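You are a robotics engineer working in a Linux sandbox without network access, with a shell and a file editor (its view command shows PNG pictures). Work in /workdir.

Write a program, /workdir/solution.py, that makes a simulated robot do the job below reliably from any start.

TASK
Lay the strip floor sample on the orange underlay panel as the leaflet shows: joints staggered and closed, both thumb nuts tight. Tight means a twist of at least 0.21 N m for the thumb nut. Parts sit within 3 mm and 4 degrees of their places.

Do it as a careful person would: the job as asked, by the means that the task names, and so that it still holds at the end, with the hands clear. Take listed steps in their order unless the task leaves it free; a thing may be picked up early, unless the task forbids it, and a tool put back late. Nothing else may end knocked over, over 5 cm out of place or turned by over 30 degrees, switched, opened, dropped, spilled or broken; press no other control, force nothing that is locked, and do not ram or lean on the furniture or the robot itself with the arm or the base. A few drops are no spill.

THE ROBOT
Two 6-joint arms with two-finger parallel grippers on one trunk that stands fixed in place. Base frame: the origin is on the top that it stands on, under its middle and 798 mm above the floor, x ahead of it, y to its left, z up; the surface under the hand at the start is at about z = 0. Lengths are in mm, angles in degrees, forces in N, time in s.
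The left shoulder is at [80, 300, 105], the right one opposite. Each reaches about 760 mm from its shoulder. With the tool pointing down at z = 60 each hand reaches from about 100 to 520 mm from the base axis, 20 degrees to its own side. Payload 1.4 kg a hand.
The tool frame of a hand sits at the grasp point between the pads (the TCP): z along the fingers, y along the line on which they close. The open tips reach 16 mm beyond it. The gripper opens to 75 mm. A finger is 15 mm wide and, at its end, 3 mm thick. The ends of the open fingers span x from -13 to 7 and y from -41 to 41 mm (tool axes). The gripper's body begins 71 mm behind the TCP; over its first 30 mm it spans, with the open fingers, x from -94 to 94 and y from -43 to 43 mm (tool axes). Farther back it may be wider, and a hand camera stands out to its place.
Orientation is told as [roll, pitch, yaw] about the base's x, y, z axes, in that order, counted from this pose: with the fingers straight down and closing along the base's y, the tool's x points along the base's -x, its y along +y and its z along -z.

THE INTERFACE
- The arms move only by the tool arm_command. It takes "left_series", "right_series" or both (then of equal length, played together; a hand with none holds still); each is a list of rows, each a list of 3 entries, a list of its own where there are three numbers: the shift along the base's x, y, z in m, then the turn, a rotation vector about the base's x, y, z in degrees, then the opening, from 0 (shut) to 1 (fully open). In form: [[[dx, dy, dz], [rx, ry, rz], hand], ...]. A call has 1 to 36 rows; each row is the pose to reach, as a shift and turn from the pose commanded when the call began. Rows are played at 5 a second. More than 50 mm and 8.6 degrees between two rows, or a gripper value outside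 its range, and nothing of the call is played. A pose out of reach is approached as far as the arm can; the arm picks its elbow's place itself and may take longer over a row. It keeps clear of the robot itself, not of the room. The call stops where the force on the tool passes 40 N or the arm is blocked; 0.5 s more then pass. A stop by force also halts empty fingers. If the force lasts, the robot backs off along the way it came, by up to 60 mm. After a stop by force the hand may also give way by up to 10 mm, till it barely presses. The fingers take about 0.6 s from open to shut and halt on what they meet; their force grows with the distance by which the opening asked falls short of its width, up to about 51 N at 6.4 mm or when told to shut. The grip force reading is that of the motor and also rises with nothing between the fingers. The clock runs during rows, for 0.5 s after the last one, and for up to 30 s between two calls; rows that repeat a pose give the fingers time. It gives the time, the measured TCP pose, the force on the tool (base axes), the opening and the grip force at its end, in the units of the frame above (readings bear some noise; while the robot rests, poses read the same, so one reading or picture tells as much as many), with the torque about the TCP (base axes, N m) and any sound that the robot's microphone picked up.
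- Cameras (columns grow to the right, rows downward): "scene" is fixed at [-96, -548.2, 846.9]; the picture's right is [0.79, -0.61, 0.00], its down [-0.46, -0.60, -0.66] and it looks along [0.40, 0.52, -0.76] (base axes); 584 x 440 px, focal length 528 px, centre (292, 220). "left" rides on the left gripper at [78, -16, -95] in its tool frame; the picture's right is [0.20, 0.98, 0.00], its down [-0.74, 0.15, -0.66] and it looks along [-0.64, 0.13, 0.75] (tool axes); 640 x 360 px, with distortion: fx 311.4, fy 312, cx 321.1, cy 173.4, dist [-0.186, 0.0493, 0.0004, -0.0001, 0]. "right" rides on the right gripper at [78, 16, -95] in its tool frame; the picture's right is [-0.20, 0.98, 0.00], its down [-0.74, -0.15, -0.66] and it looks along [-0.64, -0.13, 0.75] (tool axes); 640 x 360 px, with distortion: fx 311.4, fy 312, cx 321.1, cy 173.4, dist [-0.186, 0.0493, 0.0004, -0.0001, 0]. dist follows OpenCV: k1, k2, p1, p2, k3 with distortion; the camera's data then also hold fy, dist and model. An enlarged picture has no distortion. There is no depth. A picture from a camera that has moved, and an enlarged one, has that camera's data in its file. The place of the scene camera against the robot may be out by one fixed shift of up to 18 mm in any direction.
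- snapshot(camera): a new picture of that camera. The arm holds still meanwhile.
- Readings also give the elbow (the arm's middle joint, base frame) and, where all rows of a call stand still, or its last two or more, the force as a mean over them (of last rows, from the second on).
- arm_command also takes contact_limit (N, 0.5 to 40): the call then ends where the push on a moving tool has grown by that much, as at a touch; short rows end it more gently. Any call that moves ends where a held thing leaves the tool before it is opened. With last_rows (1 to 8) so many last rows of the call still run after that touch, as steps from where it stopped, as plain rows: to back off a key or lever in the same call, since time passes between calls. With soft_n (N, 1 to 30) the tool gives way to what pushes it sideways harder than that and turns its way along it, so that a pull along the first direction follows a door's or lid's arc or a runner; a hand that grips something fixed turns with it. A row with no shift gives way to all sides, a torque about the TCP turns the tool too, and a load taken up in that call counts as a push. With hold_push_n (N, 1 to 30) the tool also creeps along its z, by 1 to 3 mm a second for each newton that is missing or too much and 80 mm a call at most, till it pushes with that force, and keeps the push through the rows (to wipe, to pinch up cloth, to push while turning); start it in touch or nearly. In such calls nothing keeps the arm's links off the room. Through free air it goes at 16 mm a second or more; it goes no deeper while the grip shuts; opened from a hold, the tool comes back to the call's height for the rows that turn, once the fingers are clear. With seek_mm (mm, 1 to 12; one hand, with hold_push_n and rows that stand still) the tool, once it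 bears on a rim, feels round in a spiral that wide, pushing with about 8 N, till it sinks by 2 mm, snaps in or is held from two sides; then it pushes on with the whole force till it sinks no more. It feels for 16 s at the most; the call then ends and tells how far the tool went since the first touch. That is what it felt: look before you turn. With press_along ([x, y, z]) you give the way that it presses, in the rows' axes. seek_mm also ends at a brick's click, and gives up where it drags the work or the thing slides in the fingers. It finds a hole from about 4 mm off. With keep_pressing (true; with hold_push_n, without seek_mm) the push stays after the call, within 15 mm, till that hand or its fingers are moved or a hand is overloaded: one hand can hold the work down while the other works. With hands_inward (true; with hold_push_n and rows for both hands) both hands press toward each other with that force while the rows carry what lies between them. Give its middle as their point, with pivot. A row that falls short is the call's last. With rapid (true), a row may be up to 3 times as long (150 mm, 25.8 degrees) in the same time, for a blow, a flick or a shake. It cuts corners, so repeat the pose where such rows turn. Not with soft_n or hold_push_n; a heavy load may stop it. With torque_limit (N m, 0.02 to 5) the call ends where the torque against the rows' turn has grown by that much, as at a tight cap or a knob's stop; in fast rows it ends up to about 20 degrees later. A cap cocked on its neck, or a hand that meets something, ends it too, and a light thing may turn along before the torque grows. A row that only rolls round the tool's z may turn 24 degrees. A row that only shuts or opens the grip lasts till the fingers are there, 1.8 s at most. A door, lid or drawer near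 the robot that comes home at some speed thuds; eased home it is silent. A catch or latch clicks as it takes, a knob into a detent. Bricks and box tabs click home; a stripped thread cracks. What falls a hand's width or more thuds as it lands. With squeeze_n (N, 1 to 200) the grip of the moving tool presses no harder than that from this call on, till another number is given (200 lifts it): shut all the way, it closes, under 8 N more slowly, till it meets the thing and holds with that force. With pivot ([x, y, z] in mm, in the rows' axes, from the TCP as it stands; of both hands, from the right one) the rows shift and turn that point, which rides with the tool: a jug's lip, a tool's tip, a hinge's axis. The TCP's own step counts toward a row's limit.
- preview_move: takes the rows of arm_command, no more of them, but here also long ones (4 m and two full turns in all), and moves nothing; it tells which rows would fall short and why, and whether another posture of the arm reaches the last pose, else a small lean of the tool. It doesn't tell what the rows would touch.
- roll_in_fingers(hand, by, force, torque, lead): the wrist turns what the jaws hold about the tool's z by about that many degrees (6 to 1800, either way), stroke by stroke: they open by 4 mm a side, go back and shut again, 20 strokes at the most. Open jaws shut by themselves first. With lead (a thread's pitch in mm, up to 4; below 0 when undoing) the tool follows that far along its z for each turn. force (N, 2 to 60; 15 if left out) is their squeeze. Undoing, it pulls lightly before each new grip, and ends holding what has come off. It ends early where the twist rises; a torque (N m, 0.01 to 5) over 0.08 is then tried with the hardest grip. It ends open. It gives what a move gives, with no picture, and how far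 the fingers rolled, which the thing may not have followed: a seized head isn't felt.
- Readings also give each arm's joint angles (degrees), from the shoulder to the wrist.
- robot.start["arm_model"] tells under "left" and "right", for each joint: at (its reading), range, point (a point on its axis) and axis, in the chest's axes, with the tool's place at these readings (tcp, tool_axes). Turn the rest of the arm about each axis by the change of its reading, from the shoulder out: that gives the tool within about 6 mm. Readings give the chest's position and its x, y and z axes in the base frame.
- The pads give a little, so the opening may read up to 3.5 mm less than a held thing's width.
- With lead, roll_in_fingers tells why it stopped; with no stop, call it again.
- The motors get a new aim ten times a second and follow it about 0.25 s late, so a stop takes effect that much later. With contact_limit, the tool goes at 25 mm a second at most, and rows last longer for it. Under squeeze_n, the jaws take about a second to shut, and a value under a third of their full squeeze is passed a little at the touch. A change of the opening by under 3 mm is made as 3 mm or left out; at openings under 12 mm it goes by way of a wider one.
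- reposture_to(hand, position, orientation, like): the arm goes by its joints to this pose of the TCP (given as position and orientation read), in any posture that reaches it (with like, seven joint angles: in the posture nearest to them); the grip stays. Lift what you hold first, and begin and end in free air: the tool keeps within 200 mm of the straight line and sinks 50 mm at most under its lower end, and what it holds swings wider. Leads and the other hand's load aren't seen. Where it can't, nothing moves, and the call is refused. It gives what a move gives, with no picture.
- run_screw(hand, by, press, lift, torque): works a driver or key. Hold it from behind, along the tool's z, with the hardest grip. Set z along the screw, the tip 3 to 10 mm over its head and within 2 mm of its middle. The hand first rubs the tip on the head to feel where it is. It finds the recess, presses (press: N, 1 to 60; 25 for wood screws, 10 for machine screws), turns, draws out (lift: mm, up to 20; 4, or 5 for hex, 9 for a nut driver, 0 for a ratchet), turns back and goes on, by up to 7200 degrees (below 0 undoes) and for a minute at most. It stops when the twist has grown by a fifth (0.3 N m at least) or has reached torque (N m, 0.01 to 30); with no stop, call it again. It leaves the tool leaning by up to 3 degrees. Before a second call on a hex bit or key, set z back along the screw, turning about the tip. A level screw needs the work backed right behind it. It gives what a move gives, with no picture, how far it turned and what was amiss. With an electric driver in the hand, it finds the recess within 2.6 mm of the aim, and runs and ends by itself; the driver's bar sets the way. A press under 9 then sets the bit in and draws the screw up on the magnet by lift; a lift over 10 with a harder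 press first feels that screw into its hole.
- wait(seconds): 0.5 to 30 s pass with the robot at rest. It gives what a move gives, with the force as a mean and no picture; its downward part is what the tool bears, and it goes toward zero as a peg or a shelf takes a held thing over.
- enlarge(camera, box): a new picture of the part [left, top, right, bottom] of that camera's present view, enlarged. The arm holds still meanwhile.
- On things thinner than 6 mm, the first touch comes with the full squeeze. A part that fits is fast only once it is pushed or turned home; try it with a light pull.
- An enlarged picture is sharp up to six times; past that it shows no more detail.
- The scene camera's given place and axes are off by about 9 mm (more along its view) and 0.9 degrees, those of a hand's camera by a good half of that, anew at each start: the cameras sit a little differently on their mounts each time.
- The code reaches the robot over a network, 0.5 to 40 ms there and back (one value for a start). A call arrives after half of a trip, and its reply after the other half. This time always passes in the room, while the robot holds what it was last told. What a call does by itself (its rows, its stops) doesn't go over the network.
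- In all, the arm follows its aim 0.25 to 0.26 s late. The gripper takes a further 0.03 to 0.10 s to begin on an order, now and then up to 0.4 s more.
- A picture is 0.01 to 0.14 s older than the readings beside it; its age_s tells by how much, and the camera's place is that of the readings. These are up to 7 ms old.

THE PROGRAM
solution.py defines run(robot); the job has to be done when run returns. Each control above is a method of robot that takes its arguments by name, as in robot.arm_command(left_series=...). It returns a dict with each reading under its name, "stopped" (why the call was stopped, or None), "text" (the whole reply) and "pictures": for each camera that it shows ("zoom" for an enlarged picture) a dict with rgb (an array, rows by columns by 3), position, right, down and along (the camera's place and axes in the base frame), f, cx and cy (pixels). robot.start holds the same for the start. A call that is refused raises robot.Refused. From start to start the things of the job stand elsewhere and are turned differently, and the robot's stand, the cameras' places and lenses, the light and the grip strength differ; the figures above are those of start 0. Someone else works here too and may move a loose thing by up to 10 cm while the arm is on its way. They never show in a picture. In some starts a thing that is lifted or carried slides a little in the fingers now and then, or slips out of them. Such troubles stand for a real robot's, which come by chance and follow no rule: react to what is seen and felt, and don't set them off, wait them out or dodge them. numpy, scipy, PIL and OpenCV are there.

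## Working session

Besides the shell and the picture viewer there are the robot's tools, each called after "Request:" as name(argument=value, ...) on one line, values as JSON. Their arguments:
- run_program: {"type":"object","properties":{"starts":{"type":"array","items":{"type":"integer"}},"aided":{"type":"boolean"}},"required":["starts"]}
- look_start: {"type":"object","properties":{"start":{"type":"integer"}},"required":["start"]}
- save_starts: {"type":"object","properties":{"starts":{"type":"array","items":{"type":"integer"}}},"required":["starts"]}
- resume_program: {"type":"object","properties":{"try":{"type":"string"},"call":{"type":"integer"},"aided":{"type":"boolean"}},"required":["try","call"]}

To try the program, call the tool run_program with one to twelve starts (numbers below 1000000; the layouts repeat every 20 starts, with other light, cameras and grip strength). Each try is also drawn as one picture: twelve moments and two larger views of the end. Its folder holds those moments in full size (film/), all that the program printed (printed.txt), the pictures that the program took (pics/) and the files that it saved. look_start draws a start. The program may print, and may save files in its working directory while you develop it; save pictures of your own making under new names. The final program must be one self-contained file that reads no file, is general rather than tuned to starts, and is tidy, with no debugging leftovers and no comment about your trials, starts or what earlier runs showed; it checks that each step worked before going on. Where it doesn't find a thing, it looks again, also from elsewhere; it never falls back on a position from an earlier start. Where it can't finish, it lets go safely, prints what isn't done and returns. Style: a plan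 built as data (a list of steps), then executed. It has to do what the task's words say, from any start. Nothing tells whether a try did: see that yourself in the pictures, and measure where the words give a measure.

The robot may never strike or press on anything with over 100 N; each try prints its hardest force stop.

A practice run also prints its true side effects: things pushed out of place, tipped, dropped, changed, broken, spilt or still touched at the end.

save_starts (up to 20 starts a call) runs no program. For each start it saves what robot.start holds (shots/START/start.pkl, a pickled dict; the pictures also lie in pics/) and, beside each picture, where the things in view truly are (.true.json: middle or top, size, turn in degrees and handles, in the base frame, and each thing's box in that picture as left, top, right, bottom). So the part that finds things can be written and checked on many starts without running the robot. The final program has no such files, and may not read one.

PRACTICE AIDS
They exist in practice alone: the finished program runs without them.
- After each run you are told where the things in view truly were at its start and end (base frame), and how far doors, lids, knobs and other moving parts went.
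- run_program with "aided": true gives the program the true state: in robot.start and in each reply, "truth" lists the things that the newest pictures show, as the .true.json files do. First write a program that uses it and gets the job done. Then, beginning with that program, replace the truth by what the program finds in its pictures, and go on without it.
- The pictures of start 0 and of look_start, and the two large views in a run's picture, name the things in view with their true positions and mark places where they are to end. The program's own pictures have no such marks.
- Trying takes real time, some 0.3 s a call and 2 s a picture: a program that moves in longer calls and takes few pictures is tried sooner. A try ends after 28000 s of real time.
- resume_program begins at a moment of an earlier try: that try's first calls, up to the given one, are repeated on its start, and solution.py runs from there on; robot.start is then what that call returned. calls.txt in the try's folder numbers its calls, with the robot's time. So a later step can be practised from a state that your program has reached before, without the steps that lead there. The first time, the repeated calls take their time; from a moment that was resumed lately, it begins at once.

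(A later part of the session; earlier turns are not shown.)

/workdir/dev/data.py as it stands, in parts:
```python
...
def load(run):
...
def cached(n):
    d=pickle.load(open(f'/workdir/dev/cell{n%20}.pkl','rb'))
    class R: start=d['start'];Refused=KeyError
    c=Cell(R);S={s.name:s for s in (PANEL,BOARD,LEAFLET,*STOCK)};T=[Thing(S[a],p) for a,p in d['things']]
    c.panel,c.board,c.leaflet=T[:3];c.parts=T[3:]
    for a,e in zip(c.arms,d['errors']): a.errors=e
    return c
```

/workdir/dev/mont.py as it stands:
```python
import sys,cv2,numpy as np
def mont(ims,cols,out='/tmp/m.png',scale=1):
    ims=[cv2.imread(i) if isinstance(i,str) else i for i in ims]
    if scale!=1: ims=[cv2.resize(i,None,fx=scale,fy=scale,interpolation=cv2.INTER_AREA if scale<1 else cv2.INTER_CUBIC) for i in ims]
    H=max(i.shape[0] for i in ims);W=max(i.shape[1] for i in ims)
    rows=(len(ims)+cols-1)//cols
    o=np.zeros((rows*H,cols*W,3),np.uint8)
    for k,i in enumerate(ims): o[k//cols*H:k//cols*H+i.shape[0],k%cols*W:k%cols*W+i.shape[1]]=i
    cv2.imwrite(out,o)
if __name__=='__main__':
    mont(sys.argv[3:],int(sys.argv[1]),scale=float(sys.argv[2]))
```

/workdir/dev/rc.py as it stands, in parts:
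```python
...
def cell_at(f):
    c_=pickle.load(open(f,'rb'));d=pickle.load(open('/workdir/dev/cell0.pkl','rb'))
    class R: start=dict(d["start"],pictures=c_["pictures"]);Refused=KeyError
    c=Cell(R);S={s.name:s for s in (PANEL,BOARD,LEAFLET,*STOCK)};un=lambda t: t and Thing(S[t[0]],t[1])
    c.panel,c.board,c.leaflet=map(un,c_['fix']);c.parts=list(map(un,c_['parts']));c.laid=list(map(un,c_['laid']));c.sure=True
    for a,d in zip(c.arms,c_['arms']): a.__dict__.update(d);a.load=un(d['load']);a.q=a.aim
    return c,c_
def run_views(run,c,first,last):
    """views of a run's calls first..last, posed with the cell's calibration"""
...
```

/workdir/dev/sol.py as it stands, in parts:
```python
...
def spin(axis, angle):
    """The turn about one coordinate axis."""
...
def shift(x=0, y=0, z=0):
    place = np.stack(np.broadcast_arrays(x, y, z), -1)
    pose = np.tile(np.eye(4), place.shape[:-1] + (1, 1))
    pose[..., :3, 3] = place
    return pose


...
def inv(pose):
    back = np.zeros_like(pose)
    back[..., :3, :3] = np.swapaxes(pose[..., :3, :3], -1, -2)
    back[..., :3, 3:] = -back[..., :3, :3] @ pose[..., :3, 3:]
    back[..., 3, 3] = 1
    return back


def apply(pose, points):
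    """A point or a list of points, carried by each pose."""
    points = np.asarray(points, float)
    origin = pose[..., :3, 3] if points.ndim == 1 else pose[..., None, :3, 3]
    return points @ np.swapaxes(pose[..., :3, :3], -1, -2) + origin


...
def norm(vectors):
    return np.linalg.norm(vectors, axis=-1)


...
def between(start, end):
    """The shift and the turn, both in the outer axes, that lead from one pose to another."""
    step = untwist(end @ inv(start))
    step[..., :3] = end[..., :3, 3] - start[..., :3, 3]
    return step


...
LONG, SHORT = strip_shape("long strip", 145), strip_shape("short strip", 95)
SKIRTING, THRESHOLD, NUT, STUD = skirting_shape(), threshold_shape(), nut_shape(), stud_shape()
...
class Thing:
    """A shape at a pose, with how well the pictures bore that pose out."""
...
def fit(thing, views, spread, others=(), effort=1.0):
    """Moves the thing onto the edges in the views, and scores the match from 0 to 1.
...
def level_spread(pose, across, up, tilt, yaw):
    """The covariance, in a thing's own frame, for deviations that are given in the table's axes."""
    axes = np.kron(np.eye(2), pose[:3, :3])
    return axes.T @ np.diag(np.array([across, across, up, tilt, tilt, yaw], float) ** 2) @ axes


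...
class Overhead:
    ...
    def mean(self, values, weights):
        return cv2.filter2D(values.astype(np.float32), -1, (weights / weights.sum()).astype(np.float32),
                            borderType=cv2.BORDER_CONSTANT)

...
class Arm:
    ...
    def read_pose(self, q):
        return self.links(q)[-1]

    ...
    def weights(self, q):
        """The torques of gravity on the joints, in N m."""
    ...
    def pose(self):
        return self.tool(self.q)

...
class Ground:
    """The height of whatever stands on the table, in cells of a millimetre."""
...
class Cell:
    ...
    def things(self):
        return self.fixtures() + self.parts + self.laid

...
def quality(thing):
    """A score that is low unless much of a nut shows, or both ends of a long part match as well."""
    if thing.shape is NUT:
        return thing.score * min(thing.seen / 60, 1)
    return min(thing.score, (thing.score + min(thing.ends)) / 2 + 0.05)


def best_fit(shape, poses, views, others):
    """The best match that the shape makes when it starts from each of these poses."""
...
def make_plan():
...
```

View /tmp/m.png

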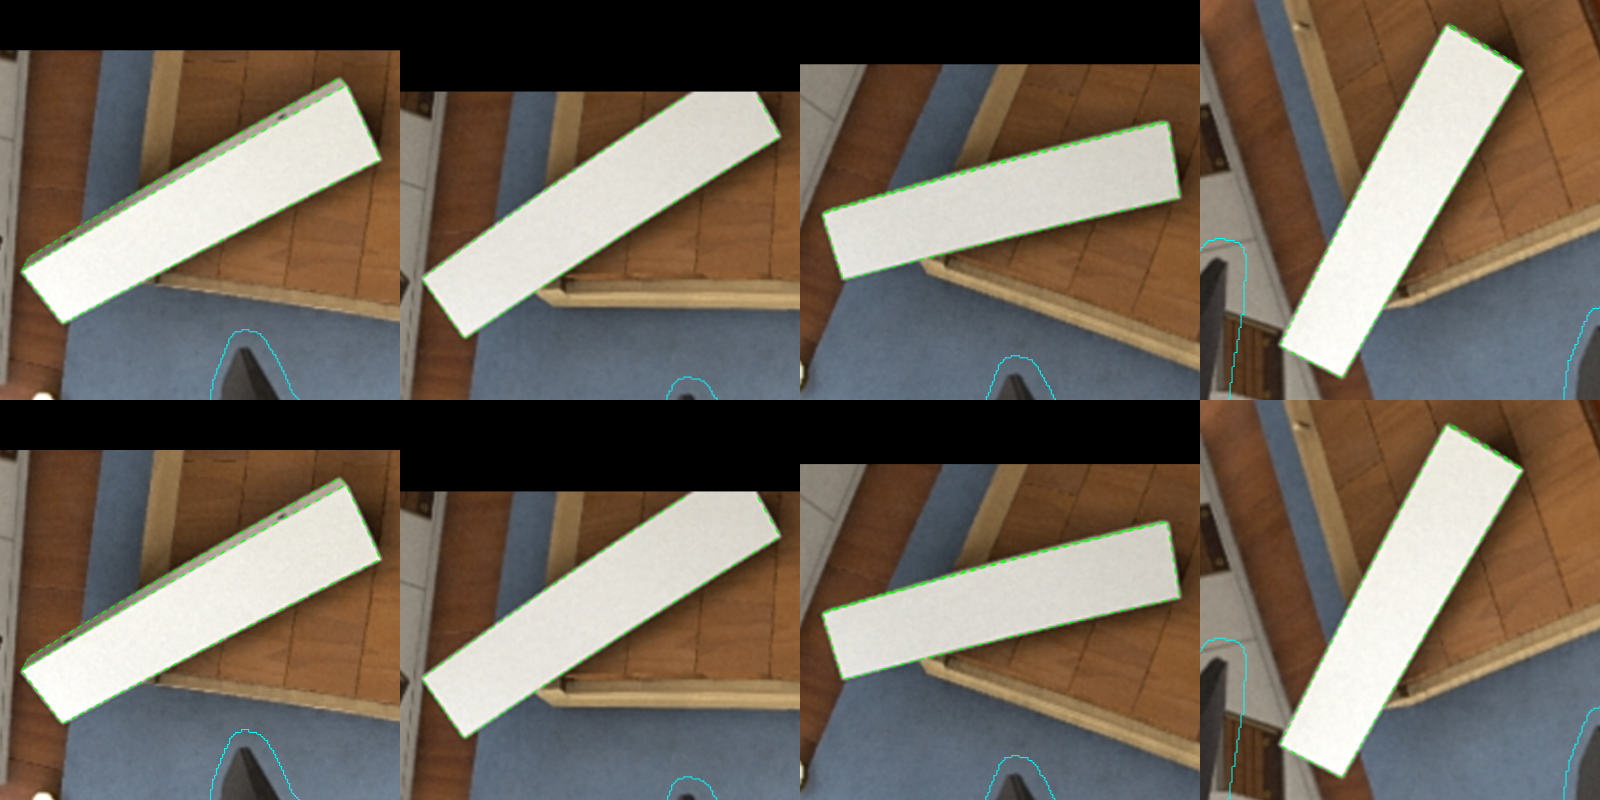

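```bash
cd /workdir/runs/023_start209; sed -n '622,648p' log.txt | cut -c1-160; python3 - <<'E'
import pickle,numpy as np
np.set_printoptions(precision=1,suppress=True,linewidth=200)
for m in pickle.load(open('mot.pkl','rb')):
    if 1660<m['clock']<1706: print(m['clock'],m['arm'],len(m['rows']),m['rows'][-1],m['q'],m['force'],m['load'],m['width'],m['stopped'])
c=pickle.load(open('ck_0780.pkl','rb'));print(c['arms'][0]['errors'][:6])
E
cat printed.txt | tail -20
```

```text
sighting 1.11 [25.  0. 14.]
[130] stud stud s0.82 e[0.5  0.33] n31 [ 3.08  1.77  0.19 -0.   -0.    0.  ] t 1660.0
[131] held thumb nut s0.91 e[0.33 0.33] n38 [-1.07 -0.07  0.35  0.19  0.7  -0.  ] t 1660.0
   glide left [ 0.63 -0.48  3.82 -0.15 -0.53  0.  ] [0.0, -0.6, 1.1]
   settle left [ 1.33  0.12  3.62 -0.16 -0.43  0.11]
   settle left [ 2.21  0.45  3.3  -0.31 -0.42  0.  ]
   settle left [ 1.45 -0.29  3.32 -0.08 -0.24  0.36]
   glide left [-2.47 -0.51 -5.04  0.17  0.27 -0.25] [1.0, -0.3, 0.5]
   glide left [-2.26 -0.06 -2.55  0.    0.36 -0.06] [-0.1, -1.0, -0.9]
   settle left [-1.18  0.25 -2.85  0.1   0.28 -0.3 ]
   settle left [-0.3  -0.45 -1.75  0.02  0.28 -0.16]
   settle left [ 0.54 -0.48  2.9  -0.07 -0.23  0.07]
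TRUE thumb nut [ 90.3 -99.6  55. ] -68.0 0  panel [384.0, -67.0] -89.0
TRUE thumb nut [ -89.8 -100.4   48. ] 93.0 0  panel [384.0, -67.0] -89.0
   glide left [ 0.96 -0.3  -2.88 -0.01 -0.04  0.42] [-0.1, -0.3, -0.2]
TRUE thumb nut [ 90.3 -99.6  55. ] -68.0 0  panel [384.0, -67.0] -89.0
TRUE thumb nut [ -89.8 -100.4   48. ] 93.0 0  panel [384.0, -67.0] -89.0
first turn 135.0 [-2.3, -0.3, -0.7] [  -4.5    -0.28   -1.08   -0.32    0.86 -135.97]
TRUE thumb nut [ 90.3 -99.6  55. ] 156.0 0  panel [384.0, -67.0] -89.0
TRUE thumb nut [ -89.8 -100.4   48. ] 93.0 0  panel [384.0, -67.0] -89.0
   glide left [-4.86  6.05  4.96  0.34  0.18 -0.02] [0.1, -2.3, -2.1]
   glide left [-4.76  8.7  -0.87  1.29  0.36  0.06] [4.3, -5.3, 0.3]
TROUBLE right thumb nut the way is out of the left arm's reach
[132] refind panel s0.77 e[0.84 0.67] n746 [2.16 4.88 0.89 0.01 0.08 2.27] t 1742.4
stock [('thu', 292.0, -164.0, 64.0, -132, np.float64(0.73))]
strokes right 225 [  -1.44   -1.44   21.43    7.07    2.93 -134.85]
[133] nut thumb nut s0.78 e[0.33 0.33] n59 [ 1.07 -1.73  0.13 -0.01  0.    0.  ] 48.0 t 1745.5
1661.8 left 6 [-70.1  49.9  42.8  73.   31.8 -65.9] [-70.2  50.7  42.5  73.4  31.5 -65.9] [0.1, -1.1, -0.3] True 26.9 None
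1664.4 left 10 [-70.1  49.3  45.7  70.7  31.8 -65.9] [-70.   49.4  46.2  70.4  31.3 -65.9] [0.0, -0.6, 1.1] True 26.7 None
1666.9 left 10 [-70.1  49.3  45.7  70.7  31.8 -65.9] [-70.1  49.4  46.1  70.4  31.4 -65.9] [-0.4, -0.3, -0.6] True 26.7 None
1669.4 left 10 [-70.1  49.3  45.7  70.7  31.8 -65.9] [-70.3  49.8  45.4  71.1  31.5 -66.1] [0.0, -1.1, -0.9] True 26.7 None
1671.9 left 10 [-70.1  49.3  45.7  70.7  31.8 -65.9] [-70.2  48.9  47.2  69.6  31.5 -65.6] [0.8, 0.2, -2.2] True 26.7 None
1674.8 left 12 [-70.1  49.8  43.1  72.7  31.8 -65.9] [-69.9  50.   41.7  73.7  32.  -65.8] [1.0, -0.3, 0.5] True 26.7 None
1677.3 left 10 [-70.1  49.3  45.8  70.6  31.8 -65.9] [-70.   49.5  45.   71.   32.1 -65.7] [-0.1, -1.0, -0.9] True 26.7 None
1679.9 left 10 [-70.1  49.3  45.8  70.6  31.8 -65.9] [-70.1  49.6  44.7  71.4  32.1 -66.1] [0.2, -0.7, -0.4] True 26.7 None
1682.4 left 10 [-70.1  49.3  45.8  70.6  31.8 -65.9] [-70.1  49.2  45.7  70.8  32.1 -66. ] [-0.6, -0.4, -1.2] True 26.7 None
1684.9 left 10 [-70.1  49.3  45.8  70.6  31.8 -65.9] [-70.1  49.1  46.8  69.9  31.6 -65.8] [-0.2, 0.1, -2.0] True 26.7 None
1687.8 left 12 [-70.1  49.   47.8  69.   31.8 -65.9] [-70.2  48.6  47.7  69.1  31.7 -65.5] [-0.1, -0.3, -0.2] True 26.7 None
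1692.0 left 18 [-55.6  54.2  38.4  76.9 -39.1  76.7] [-56.   56.   34.2  80.4 -39.3  77.4] [-2.3, -0.3, -0.7] True 26.7 None
1694.9 left 12 [-55.9  57.   30.9  82.7 -39.3  77.4] [-55.9  61.   24.4  84.9 -39.4  77.4] [0.1, -2.3, -2.1] True 26.7 None
1698.0 left 13 [-56.   56.   34.2  80.4 -39.3  77.4] [-55.9  59.3  27.8  82.1 -39.7  77.4] [4.3, -5.3, 0.3] True 26.7 None
1699.1 left 2 [-56.   56.   34.2  80.4 -39.3  77.4] [-55.7  59.   28.6  82.9 -39.8  77.4] [0.5, -0.7, -0.9] False 38.6 None
1700.2 left 2 [-56.   56.   34.2  80.4 -39.3  77.4] [-55.7  58.5  29.4  83.  -39.8  77.3] [-0.9, -0.2, -0.7] False 45.8 None
1701.2 left 2 [-55.7  54.9  30.8  82.3 -39.7  77.3] [-55.5  58.7  22.2  85.8 -40.1  77.4] [-1.3, 1.2, -0.2] False 45.8 None
[-0.3  0.1 -0.1  1.2  2.6 -2.8]
skirting: the skirting isn't where it was
skirting: no skirting is to be found
skirting: the skirting isn't where it was
right thumb nut: the way is out of the left arm's reach
The floor sample is laid, and both thumb nuts are tight.
cpu 181.7
```

```bash
cd /workdir/runs; sed -n '323,373p' 023_start214/log.txt | grep -v "^ *\(glide\|settle\)" | cut -c1-140; python3 ../dev/mont.py 3 0.55 023_start214/n06[4-6]_* 023_start214/n06[89]_* 023_start217/n074_* 023_start218/n095_* 023_start216/n070_* 023_start218/n117_*
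```

```text
CHECKPOINT call 315 row 4, left strip t 615.3
STEP row 4, left strip
move short strip right 14.2 False [ 11.1   -0.    22.61  18.82  -0.   179.01]
[63] inspect short strip s0.65 e[0.68 0.74] n223 [ -0.84   5.15   1.22   0.41  -1.09 179.87] t 622.8
move short strip right 6.4 False [ 23.15  -0.    19.96  37.42  -0.   176.07]
[64] last short strip s0.59 e[0.36 0.54] n87 [ 0.78  0.75  0.23 -0.45 -0.72 -0.05] t 631.8
width 48.8 51.4
sighting 1.02 [25. 25. 40.]
[65] panel panel s0.83 e[0.79 0.33] n74 [-0.77 -0.84 -0.47 -0.05  0.16 -0.1 ] t 641.8
[66] held short strip s0.74 e[0.8  0.69] n50 [-3.28 -4.5  -0.23 -1.31  0.82  0.46] t 641.8
[67] held short strip s0.76 e[0.8 0.7] n50 [ 0.33 -0.24  0.1   0.03 -0.15  0.15] t 644.6
move short strip left 3.1 False [ 1.   0.  18.5  0.   0.   0. ]
[68] inspect short strip s0.76 e[0.84 0.84] n217 [ -1.72   1.87   0.97   0.6   -0.65 179.72] t 665.6
move short strip left 3.1 False [ 1.   0.  18.5  0.   0.   0. ]
[69] last short strip s0.92 e[0.82 0.78] n71 [-0.22 -1.57 -0.79 -0.32 -0.02  0.25] t 672.6
width 49.2 51.1
sighting 0.64 [-0.  0. 40.]
[70] panel panel s0.86 e[0.78 0.82] n165 [-0.14 -0.04  0.63  0.12 -0.   -0.07] t 684.8
[71] held short strip s0.87 e[0.86 0.75] n81 [-0.47 -0.2   0.12 -0.14 -0.02  0.18] t 684.8
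[72] held short strip s0.87 e[0.82 0.72] n82 [ 0.04 -0.01 -0.07 -0.31  0.01  0.04] t 699.6
down at [ 2.99  0.18  0.51 -0.12 -0.08 -0.04]
push left 72 [  0.   -34.77  22.97   7.85  -7.85  89.75]
[73] panel panel s0.84 e[0.86 0.33] n163 [-1.99  1.49 -0.46 -0.1   0.01  0.15] t 721.3
[74] laid short strip s0.80 e[0.76 0.76] n84 [ 0.68 -1.94 -0.04  0.03 -0.   -0.48] t 721.3
laid at [ 3.67 -1.94 -0.04  0.03 -0.   -0.48]
push left 72 [  0.   -34.77  22.97   7.85  -7.85  89.75]
[75] panel panel s0.84 e[0.81 0.89] n242 [-2.17  0.77 -0.41  0.02 -0.11  0.17] t 737.5
[76] laid short strip s0.77 e[0.73 0.76] n67 [ 0.12 -1.57  0.03  0.02  0.   -0.24] t 737.5
laid at [ 3.8  -1.57  0.03  0.02  0.   -0.24]
CHECKPOINT call 373 row 4, right strip t 738.6
```

View /tmp/m.png

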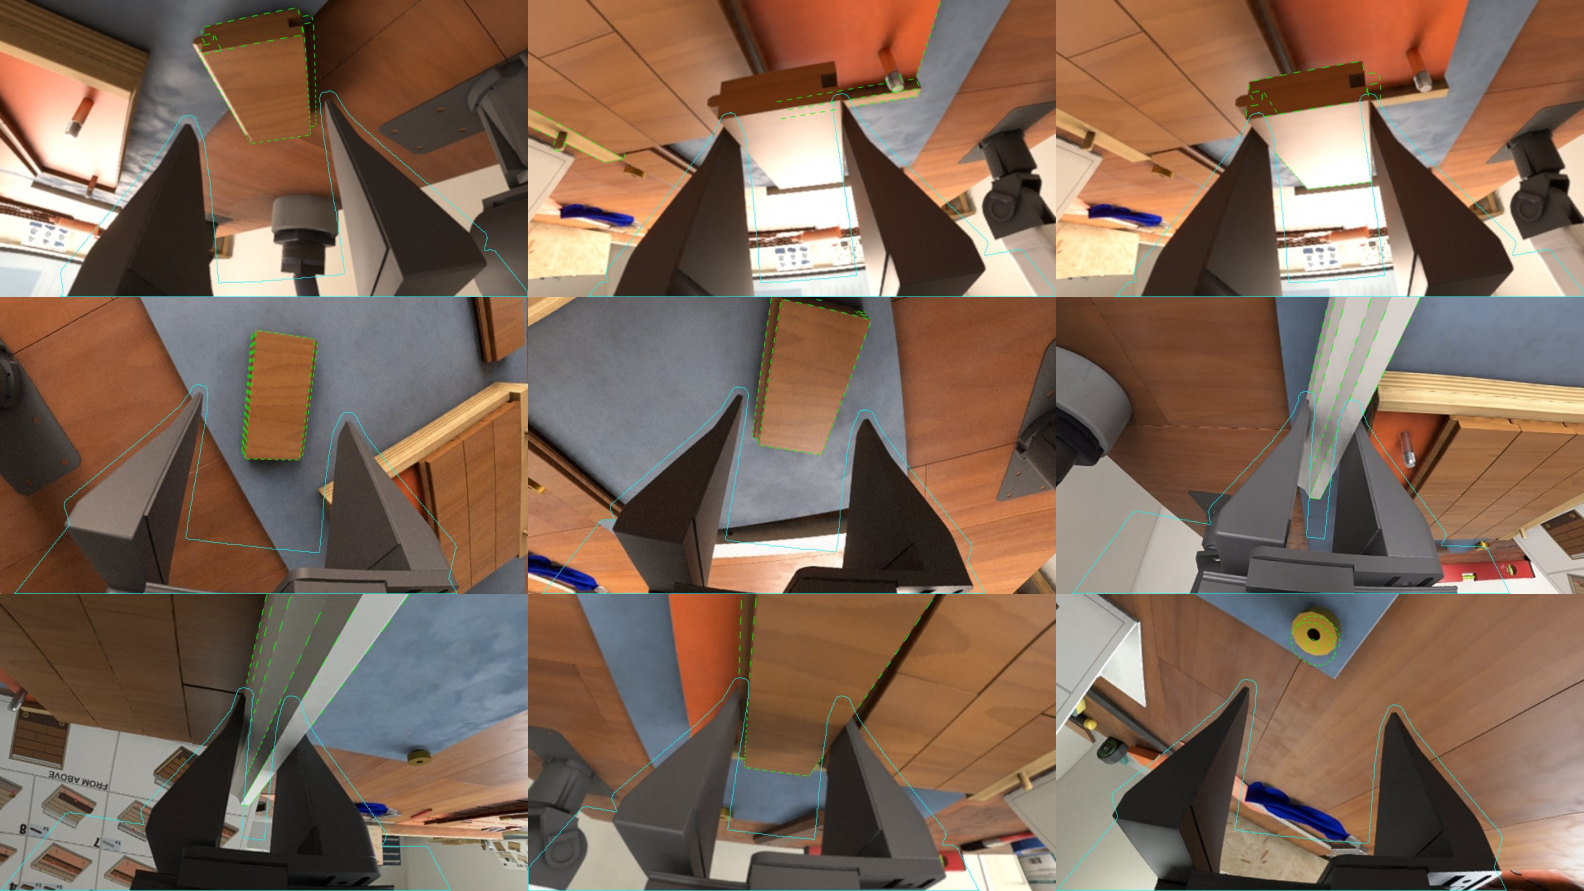

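```bash
cd /workdir/dev; export OMP_NUM_THREADS=1 OPENBLAS_NUM_THREADS=1; cat > t2.py <<'E'
from rc import *
import os,time,sys
os.chdir('/tmp')
def single(thing,views,others,k=1):
    T=[fit(Thing(thing.shape,thing.pose),[v],level_spread(thing.pose,1.5*k,0.6,0.4,0.6),others,0.4) for v in views]
    return T
for run in sorted(glob.glob('/workdir/runs/023_*')):
  if run[-3:] not in sys.argv: continue
  for f in sorted(glob.glob(run+'/ck_*.pkl')):
    c,k=cell_at(f);step=make_plan()[-k['left']]
    V=run_views(run,c,k['n'],k['n']+14)[:3]
    if len(V)<3: continue
    P=[p for p in c.parts if p.shape is step.shape]
    if not P: continue
    part=min(P,key=lambda p:sum(norm(apply(inv(v.pose),p.centre)/ (1,1,3)) for v in V[:2]))
    g=Ground([c.panel,c.board]+c.laid,bare=True);others=[t for t in c.things() if t is not part]
    if step.shape is NUT:
        a=best_fit(NUT,[part.pose],V[:2],others);print(run[-3:],k['n'],'nut',round(quality(a),2),np.round([quality(t) for t in single(a,V,others)],2),flush=True);continue
    flip=part.pose@shift(*part.shape.centre+(0,2.5*(step.shape in(LONG,SHORT)),0))@spin(Z,180)@shift(*-part.shape.centre-(0,2.5*(step.shape in(LONG,SHORT)),0))
    A=[best_fit(part.shape,[p,p@shift(y=2.5),p@shift(y=-2.5)],V[:2],others) for p in (part.pose,flip)]
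    S=[single(a,V,others) for a in A]
    print(run[-3:],k['n'],part.shape.name[:5],'joint',np.round([quality(a) for a in A],2),'single',np.round([[t.score for t in s] for s in S],2).ravel(),'margin j %.2f s %.2f last %.2f'%(quality(A[0])-quality(A[1]),np.mean([S[0][i].score-S[1][i].score for i in(0,1)]),S[0][2].score-S[1][2].score),flush=True)
E
python3 t2.py 209 214 216 > /tmp/a.txt & python3 t2.py 217 218 219 > /tmp/b.txt; wait; cat /tmp/a.txt /tmp/b.txt
```

```text
209 64 long  joint [0.82 0.77] single [0.94 0.77 0.94 0.78 0.81 0.68] margin j 0.06 s 0.06 last 0.26
209 105 short joint [0.86 0.67] single [0.89 0.91 0.86 0.7  0.73 0.68] margin j 0.18 s 0.18 last 0.17
209 145 short joint [0.68 0.58] single [0.76 0.9  0.9  0.6  0.72 0.66] margin j 0.10 s 0.17 last 0.24
209 182 long  joint [0.79 0.67] single [0.9  0.82 0.9  0.69 0.7  0.64] margin j 0.13 s 0.17 last 0.26
209 225 long  joint [0.78 0.72] single [0.74 0.88 0.93 0.86 0.63 0.68] margin j 0.06 s 0.07 last 0.25
209 258 short joint [0.84 0.69] single [0.95 0.79 0.91 0.76 0.67 0.7 ] margin j 0.15 s 0.16 last 0.21
209 291 short joint [0.68 0.56] single [0.94 0.66 0.89 0.77 0.48 0.71] margin j 0.12 s 0.17 last 0.18
209 349 long  joint [0.69 0.55] single [0.95 0.66 0.94 0.82 0.62 0.77] margin j 0.14 s 0.09 last 0.17
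209 416 skirt joint [0.72 0.41] single [0.95 0.8  0.97 0.48 0.51 0.52] margin j 0.31 s 0.38 last 0.45
209 650 thres joint [0.84 0.52] single [0.91 0.93 0.9  0.7  0.48 0.43] margin j 0.32 s 0.33 last 0.47
209 692 nut 0.73 [0.69 0.79 0.78]
209 780 nut 0.54 [0.66 0.76 0.81]
214 64 long  joint [0.88 0.67] single [0.93 0.88 0.92 0.73 0.64 0.7 ] margin j 0.21 s 0.22 last 0.23
214 111 short joint [0.7 0.6] single [0.93 0.81 0.87 0.78 0.62 0.66] margin j 0.09 s 0.17 last 0.21
214 145 short joint [0.71 0.58] single [0.89 0.68 0.87 0.69 0.55 0.66] margin j 0.13 s 0.16 last 0.21
214 183 long  joint [0.78 0.7 ] single [0.77 0.85 0.81 0.78 0.62 0.66] margin j 0.07 s 0.11 last 0.15
214 221 long  joint [0.66 0.54] single [0.91 0.8  0.9  0.75 0.7  0.69] margin j 0.12 s 0.13 last 0.21
214 285 short joint [0.64 0.56] single [0.89 0.93 0.85 0.68 0.73 0.65] margin j 0.08 s 0.21 last 0.20
214 315 short joint [0.64 0.66] single [0.78 0.71 0.83 0.7  0.62 0.53] margin j -0.02 s 0.09 last 0.30
214 373 long  joint [0.63 0.64] single [0.86 0.76 0.9  0.64 0.86 0.7 ] margin j -0.00 s 0.06 last 0.19
214 424 skirt joint [0.63 0.6 ] single [0.57 0.86 0.19 0.68 0.81 0.2 ] margin j 0.03 s -0.03 last -0.01
214 548 thres joint [0.76 0.56] single [0.89 0.91 0.9  0.55 0.66 0.48] margin j 0.20 s 0.29 last 0.43
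214 593 nut 0.56 [0.72 0.69 0.66]
214 691 nut 0.85 [0.79 0.77 0.8 ]
216 64 long  joint [0.78 0.6 ] single [0.93 0.8  0.94 0.73 0.59 0.69] margin j 0.18 s 0.20 last 0.25
216 104 short joint [0.62 0.54] single [0.95 0.76 0.87 0.74 0.64 0.65] margin j 0.08 s 0.17 last 0.22
216 145 short joint [0.7  0.58] single [0.79 0.85 0.85 0.59 0.69 0.68] margin j 0.11 s 0.17 last 0.18
216 185 long  joint [0.74 0.63] single [0.96 0.76 0.94 0.77 0.58 0.7 ] margin j 0.11 s 0.19 last 0.23
216 268 long  joint [0.73 0.6 ] single [0.82 0.84 0.93 0.63 0.62 0.69] margin j 0.13 s 0.20 last 0.24
216 300 short joint [0.66 0.59] single [0.88 0.87 0.86 0.71 0.65 0.63] margin j 0.07 s 0.20 last 0.23
216 331 short joint [0.79 0.67] single [0.95 0.92 0.9  0.82 0.75 0.65] margin j 0.11 s 0.15 last 0.26
216 373 long  joint [0.79 0.66] single [0.88 0.91 0.93 0.68 0.67 0.67] margin j 0.14 s 0.22 last 0.26
216 427 skirt joint [0.71 0.51] single [0.87 0.78 0.76 0.42 0.64 0.51] margin j 0.20 s 0.29 last 0.25
216 510 thres joint [0.75 0.48] single [0.78 0.81 0.91 0.46 0.5  0.42] margin j 0.27 s 0.31 last 0.49
217 64 long  joint [0.8  0.68] single [0.92 0.86 0.93 0.77 0.63 0.7 ] margin j 0.12 s 0.19 last 0.23
217 102 short joint [0.69 0.62] single [0.95 0.97 0.94 0.8  0.83 0.73] margin j 0.08 s 0.14 last 0.21
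217 137 short joint [0.83 0.67] single [0.9  0.78 0.92 0.66 0.79 0.69] margin j 0.16 s 0.11 last 0.23
217 223 long  joint [0.73 0.56] single [0.88 0.8  0.93 0.62 0.61 0.77] margin j 0.17 s 0.23 last 0.16
217 257 long  joint [0.67 0.64] single [0.93 0.76 0.93 0.71 0.81 0.7 ] margin j 0.03 s 0.09 last 0.23
217 288 short joint [0.79 0.6 ] single [0.91 0.74 0.91 0.73 0.55 0.73] margin j 0.19 s 0.18 last 0.18
217 319 short joint [0.84 0.7 ] single [0.89 0.94 0.89 0.75 0.79 0.71] margin j 0.14 s 0.15 last 0.18
217 367 long  joint [0.63 0.62] single [0.9  0.75 0.89 0.69 0.82 0.66] margin j 0.01 s 0.07 last 0.23
217 408 skirt joint [0.63 0.44] single [0.85 0.88 0.86 0.47 0.63 0.6 ] margin j 0.20 s 0.31 last 0.26
217 455 thres joint [0.85 0.58] single [0.94 0.89 0.94 0.72 0.51 0.55] margin j 0.27 s 0.30 last 0.39
217 518 nut 0.87 [0.72 0.77 0.78]
217 610 nut 0.51 [0.71 0.71 0.76]
218 64 long  joint [0.85 0.62] single [0.93 0.85 0.93 0.72 0.62 0.68] margin j 0.23 s 0.21 last 0.25
218 98 short joint [0.76 0.63] single [0.89 0.69 0.81 0.72 0.71 0.6 ] margin j 0.14 s 0.07 last 0.21
218 195 short joint [0.77 0.65] single [0.77 0.81 0.91 0.61 0.77 0.73] margin j 0.12 s 0.10 last 0.18
218 250 long  joint [0.79 0.66] single [0.83 0.84 0.91 0.65 0.63 0.64] margin j 0.13 s 0.20 last 0.27
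218 283 long  joint [0.8  0.66] single [0.8  0.86 0.91 0.84 0.67 0.67] margin j 0.14 s 0.07 last 0.23
218 323 short joint [0.75 0.65] single [0.98 0.81 0.94 0.87 0.66 0.74] margin j 0.10 s 0.13 last 0.20
218 382 short joint [0.85 0.72] single [0.97 0.94 0.96 0.84 0.72 0.69] margin j 0.12 s 0.17 last 0.26
218 434 long  joint [0.8  0.64] single [0.89 0.86 0.86 0.73 0.68 0.59] margin j 0.16 s 0.17 last 0.27
218 530 skirt joint [0.78 0.45] single [0.87 0.85 0.87 0.62 0.43 0.43] margin j 0.33 s 0.34 last 0.44
218 559 thres joint [0.76 0.48] single [0.84 0.92 0.85 0.5  0.7  0.44] margin j 0.28 s 0.28 last 0.41
218 596 nut 0.8 [0.71 0.73 0.57]
218 688 nut 0.53 [0.74 0.34 0.  ]
219 64 long  joint [0.22 0.2 ] single [0.28 0.31 0.33 0.19 0.29 0.32] margin j 0.02 s 0.05 last 0.01
219 161 short joint [0.74 0.62] single [0.91 0.94 0.91 0.7  0.72 0.67] margin j 0.12 s 0.22 last 0.24
219 192 short joint [0.81 0.63] single [0.93 0.75 0.94 0.66 0.69 0.76] margin j 0.18 s 0.17 last 0.18
219 224 long  joint [0.71 0.63] single [0.8  0.9  0.9  0.73 0.66 0.69] margin j 0.09 s 0.16 last 0.21
219 274 long  joint [0.65 0.52] single [0.89 0.79 0.87 0.66 0.63 0.67] margin j 0.13 s 0.20 last 0.20
219 412 short joint [0.71 0.6 ] single [0.92 0.81 0.95 0.8  0.65 0.76] margin j 0.11 s 0.14 last 0.18
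219 461 short joint [0.47 0.38] single [0.14 0.74 0.   0.16 0.67 0.  ] margin j 0.09 s 0.03 last 0.00
```

```bash
cd /workdir/dev; export OMP_NUM_THREADS=1 OPENBLAS_NUM_THREADS=1; cat > t1.py <<'E'
import json,numpy as np
for n in range(20):
    T={}
    for c in ['scene','left','right']:
        for t in json.load(open(f'/workdir/shots/{n}/pics/000_{c}.true.json'))['things']: T[t['name'],tuple(t['centre'])]=t
    g=lambda name:[(t['centre'][:2],t['yaw'],t['tilt']) for t in T.values() if t['name']==name]
    print(n,'panel',g('underlay panel'),'board',g('blue work board'),'leaf',g('strip floor leaflet'),'ski',g('skirting board'))
E
python3 t1.py; ls cell*.pkl | tr '\n' ' '; grep -l "cell.*pkl" *.py
```

```text
0 panel [([327.0, 56.0], -89.0, 0)] board [([328.0, 56.0], -89.0, 0)] leaf [([676.0, 124.0], -87.0, 0)] ski [([306.0, 404.0], 1.0, 0)]
1 panel [([341.0, -100.0], -90.0, 0)] board [([342.0, -100.0], -90.0, 0)] leaf [([682.0, -105.0], -88.0, 0)] ski [([327.0, 249.0], 0.0, 0)]
2 panel [([385.0, -168.0], -90.0, 0)] board [([385.0, -168.0], -90.0, 0)] leaf [([730.0, -183.0], -84.0, 0)] ski [([372.0, 181.0], 0.0, 0)]
3 panel [([302.0, 16.0], 79.0, 0)] board [([357.0, 9.0], -96.0, 0)] leaf [([725.0, -33.0], -90.0, 0)] ski [([376.0, 358.0], -6.0, 0)]
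4 panel [([406.0, -2.0], 180.0, 0)] board [([392.0, 0.0], -90.0, 0)] leaf [([732.0, -47.0], -94.0, 0)] ski [([327.0, 403.0], 25.0, 6)]
5 panel [([330.0, -132.0], -89.0, 0)] board [([331.0, -132.0], -89.0, 0)] leaf [([674.0, -157.0], -84.0, 0)] ski [([310.0, 217.0], 1.0, 0)]
6 panel [([392.0, -102.0], -90.0, 0)] board [([392.0, -102.0], -90.0, 0)] leaf [([742.0, -132.0], -87.0, 0)] ski [([316.0, 300.0], 19.0, 7)]
7 panel [([391.0, -50.0], -90.0, 0)] board [([392.0, -50.0], -90.0, 0)] leaf [([722.0, -26.0], -84.0, 0)] ski [([377.0, 299.0], 0.0, 0)]
8 panel [([391.0, -150.0], -90.0, 0)] board [([392.0, -150.0], -90.0, 0)] leaf [([732.0, -131.0], -85.0, 0)] ski [([380.0, 244.0], -153.0, 7)]
9 panel [([384.0, -68.0], -89.0, 0)] board [([384.0, -68.0], -89.0, 0)] leaf [([738.0, -30.0], -86.0, 0)] ski [([414.0, 342.0], -177.0, 90)]
10 panel [([358.0, 15.0], -90.0, 0)] board [([358.0, 15.0], -90.0, 0)] leaf [([687.0, 2.0], -88.0, 0)] ski [([458.0, 383.0], -8.0, 0)]
11 panel [([380.0, 85.0], -89.0, 0)] board [([381.0, 85.0], -89.0, 0)] leaf [([716.0, 124.0], -94.0, 0)] ski [([363.0, 495.0], -5.0, 0)]
12 panel [([454.0, 5.0], 89.0, 0)] board [([389.0, 3.0], -90.0, 0)] leaf [([715.0, 47.0], -91.0, 0)] ski [([377.0, 353.0], 0.0, 0)]
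13 panel [([391.0, 200.0], -90.0, 0)] board [([392.0, 200.0], -90.0, 0)] leaf [] ski [([361.0, 576.0], 165.0, 0)]
14 panel [([391.0, -50.0], -90.0, 0)] board [([392.0, -50.0], -90.0, 0)] leaf [([732.0, -77.0], -93.0, 0)] ski [([329.0, 376.0], -6.0, 90)]
15 panel [([391.0, 0.0], -90.0, 0)] board [([392.0, 0.0], -90.0, 0)] leaf [([732.0, -21.0], -88.0, 0)] ski [([377.0, 349.0], 0.0, 0)]
16 panel [([391.0, 0.0], -90.0, 0)] board [([392.0, 0.0], -90.0, 0)] leaf [([730.0, 11.0], -84.0, 0)] ski [([377.0, 349.0], 0.0, 0)]
17 panel [([391.0, -100.0], -90.0, 0)] board [([392.0, -100.0], -90.0, 0)] leaf [([725.0, -139.0], -95.0, 0)] ski [([412.0, 295.0], -1.0, 0)]
18 panel [([428.0, 13.0], 3.0, 0)] board [([392.0, 0.0], -90.0, 0)] leaf [([725.0, -38.0], -98.0, 0)] ski [([342.0, 367.0], -16.0, 0)]
19 panel [([448.0, -167.0], 89.0, 0)] board [([392.0, -150.0], -90.0, 0)] leaf [([719.0, -78.0], -88.0, 0)] ski [([377.0, 199.0], 0.0, 0)]
cell0.pkl cell1.pkl cell10.pkl cell11.pkl cell12.pkl cell13.pkl cell14.pkl cell15.pkl cell2.pkl cell3.pkl cell4.pkl cell5.pkl cell6.pkl cell7.pkl cell8.pkl cell9.pkl cache.py
data.py
rc.py
```

```bash
cd /workdir/dev; export OMP_NUM_THREADS=1 OPENBLAS_NUM_THREADS=1; cat > t1.py <<'E'
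from rc import *
c=cached(0);a=c.arms[0];D=[]
for run in sorted(glob.glob('/workdir/runs/023_*')):
    M=pickle.load(open(run+'/mot.pkl','rb'))
    for p,m in zip(M,M[1:]):
        if p['arm']==m['arm'] and len(m['rows'])==10 and np.abs(m['rows'][-1]-p['rows'][-1]).max()<1e-6:
            e=lambda m:between(a.read_pose(m['q']),a.read_pose(m['rows'][-1]))[:3]
            D.append(np.r_[a.weights(m['q'])[1],m['q'][1],m['q'][2],p['rows'][-1]-p['q'],m['rows'][-1]-m['q'],e(p),e(m)])
D=np.array(D);print(len(D))
for lo,hi in ((0,5),(5,6),(6,7),(7,8),(8,9),(9,10),(10,20)):
    d=D[(np.abs(D[:,0])>=lo)&(np.abs(D[:,0])<hi)]
    if len(d)<3: continue
    print(lo,len(d),'q2',d[:,1].mean().round(),'q3',d[:,2].mean().round(),'rms next',np.sqrt((d[:,9:15]**2).mean(0)),'slope',(d[:,3:9]*d[:,9:15]).sum(0)/(d[:,3:9]**2).sum(0),'xyz',np.sqrt((d[:,15:18]**2).mean(0)),np.sqrt((d[:,18:]**2).mean(0)))
E
python3 t1.py
```

```text
432
0 20 q2 -3.0 q3 124.0 rms next [0.13 0.21 0.23 0.27 0.19 0.3 ] slope [0.28 0.56 0.61 0.78 0.89 0.58] xyz [0.76 0.89 0.91] [0.6  0.76 1.04]
5 7 q2 2.0 q3 118.0 rms next [0.09 0.17 0.23 0.19 0.07 0.39] slope [-0.23  0.33  0.1   0.21  0.34  1.  ] xyz [0.75 0.64 1.15] [0.58 0.78 1.33]
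6 18 q2 9.0 q3 113.0 rms next [0.1  0.16 0.23 0.25 0.14 0.16] slope [ 0.01 -0.08  0.11  0.19  0.39 -0.03] xyz [0.62 0.78 1.55] [0.37 0.47 0.57]
7 29 q2 15.0 q3 101.0 rms next [0.08 0.17 0.14 0.14 0.16 0.14] slope [0.13 0.17 0.   0.11 0.36 0.25] xyz [0.73 0.75 1.27] [0.47 0.55 0.81]
8 34 q2 22.0 q3 90.0 rms next [0.06 0.14 0.23 0.22 0.13 0.17] slope [ 0.15  0.31  0.46  0.51  0.25 -0.03] xyz [0.88 0.5  1.54] [0.53 0.45 0.92]
9 65 q2 29.0 q3 88.0 rms next [0.08 0.19 0.3  0.29 0.13 0.21] slope [0.3  0.52 0.39 0.38 0.42 0.48] xyz [0.75 0.67 1.93] [0.52 0.53 1.59]
10 259 q2 43.0 q3 62.0 rms next [0.09 0.25 0.48 0.39 0.19 0.17] slope [0.2  0.29 0.22 0.27 0.5  0.11] xyz [0.9  0.97 2.47] [0.69 0.71 1.75]
```

```bash
cd /workdir/dev; export OMP_NUM_THREADS=1 OPENBLAS_NUM_THREADS=1; cat >> t1.py <<'E'
print()
for lo,hi in ((20,40),(40,48),(48,55),(55,62),(62,70),(70,80),(80,100)):
    d=D[(D[:,2]>=lo)&(D[:,2]<hi)]
    if len(d)<3: continue
    print(lo,len(d),'q2',d[:,1].mean().round(),'q3',d[:,2].mean().round(),'rms next',np.sqrt((d[:,9:15]**2).mean(0)),'xyz',np.sqrt((d[:,15:18]**2).mean(0)),np.sqrt((d[:,18:]**2).mean(0)))
D=[]
for run in sorted(glob.glob('/workdir/runs/023_*')):
    for m in pickle.load(open(run+'/mot.pkl','rb')):
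        if len(m['rows'])>2 and not m['stopped'] and np.abs(m['rows'][-1]-m['rows'][-2]).max()<1e-6: D.append(np.r_[m['q'][2],between(a.read_pose(m['q']),a.read_pose(m['rows'][-1]))[:3]])
D=np.array(D)
for lo,hi in ((20,28),(28,34),(34,40),(40,48),(48,55),(55,62),(62,70),(70,80),(80,100),(100,150)):
    d=D[(D[:,0]>=lo)&(D[:,0]<hi)];print(lo,len(d),d[:,1:].mean(0),d[:,1:].std(0))
E
python3 t1.py | tail -18
```

```text
20 18 q2 54.0 q3 38.0 rms next [0.06 0.26 0.53 0.37 0.15 0.13] xyz [0.77 1.31 2.88] [0.73 0.86 2.2 ]
40 37 q2 52.0 q3 45.0 rms next [0.09 0.35 0.79 0.58 0.22 0.15] xyz [1.2  1.01 2.89] [0.87 0.75 2.34]
48 29 q2 48.0 q3 51.0 rms next [0.08 0.28 0.47 0.33 0.13 0.12] xyz [0.9  0.91 2.73] [0.54 0.77 1.71]
55 44 q2 44.0 q3 58.0 rms next [0.08 0.24 0.44 0.33 0.15 0.14] xyz [0.93 1.08 2.41] [0.65 0.72 1.58]
62 55 q2 40.0 q3 66.0 rms next [0.07 0.2  0.38 0.33 0.16 0.13] xyz [0.79 0.87 2.15] [0.55 0.65 1.35]
70 79 q2 33.0 q3 76.0 rms next [0.1  0.19 0.35 0.3  0.22 0.13] xyz [0.77 0.87 2.06] [0.65 0.68 1.42]
80 100 q2 24.0 q3 89.0 rms next [0.08 0.15 0.26 0.25 0.16 0.14] xyz [0.84 0.63 1.71] [0.62 0.49 1.2 ]
20 5 [-0.52  0.13 -1.14] [1.06 0.89 1.14]
28 22 [ 0.21 -0.75 -0.22] [1.63 1.47 2.99]
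34 35 [-0.52 -0.04 -0.83] [1.49 1.44 3.8 ]
40 59 [ 0.29 -0.14  1.54] [1.15 1.25 3.88]
48 109 [ 0.38 -0.15  0.62] [1.42 1.17 2.77]
55 154 [ 0.24 -0.1   0.79] [1.24 1.47 2.81]
62 157 [ 0.11 -0.25  0.3 ] [1.4  1.24 2.65]
70 313 [ 0.09 -0.19  0.34] [1.2  1.32 2.2 ]
80 515 [ 0.06 -0.    0.38] [1.21 1.15 2.11]
100 527 [-0.21  0.02  0.11] [1.15 1.1  1.86]
```

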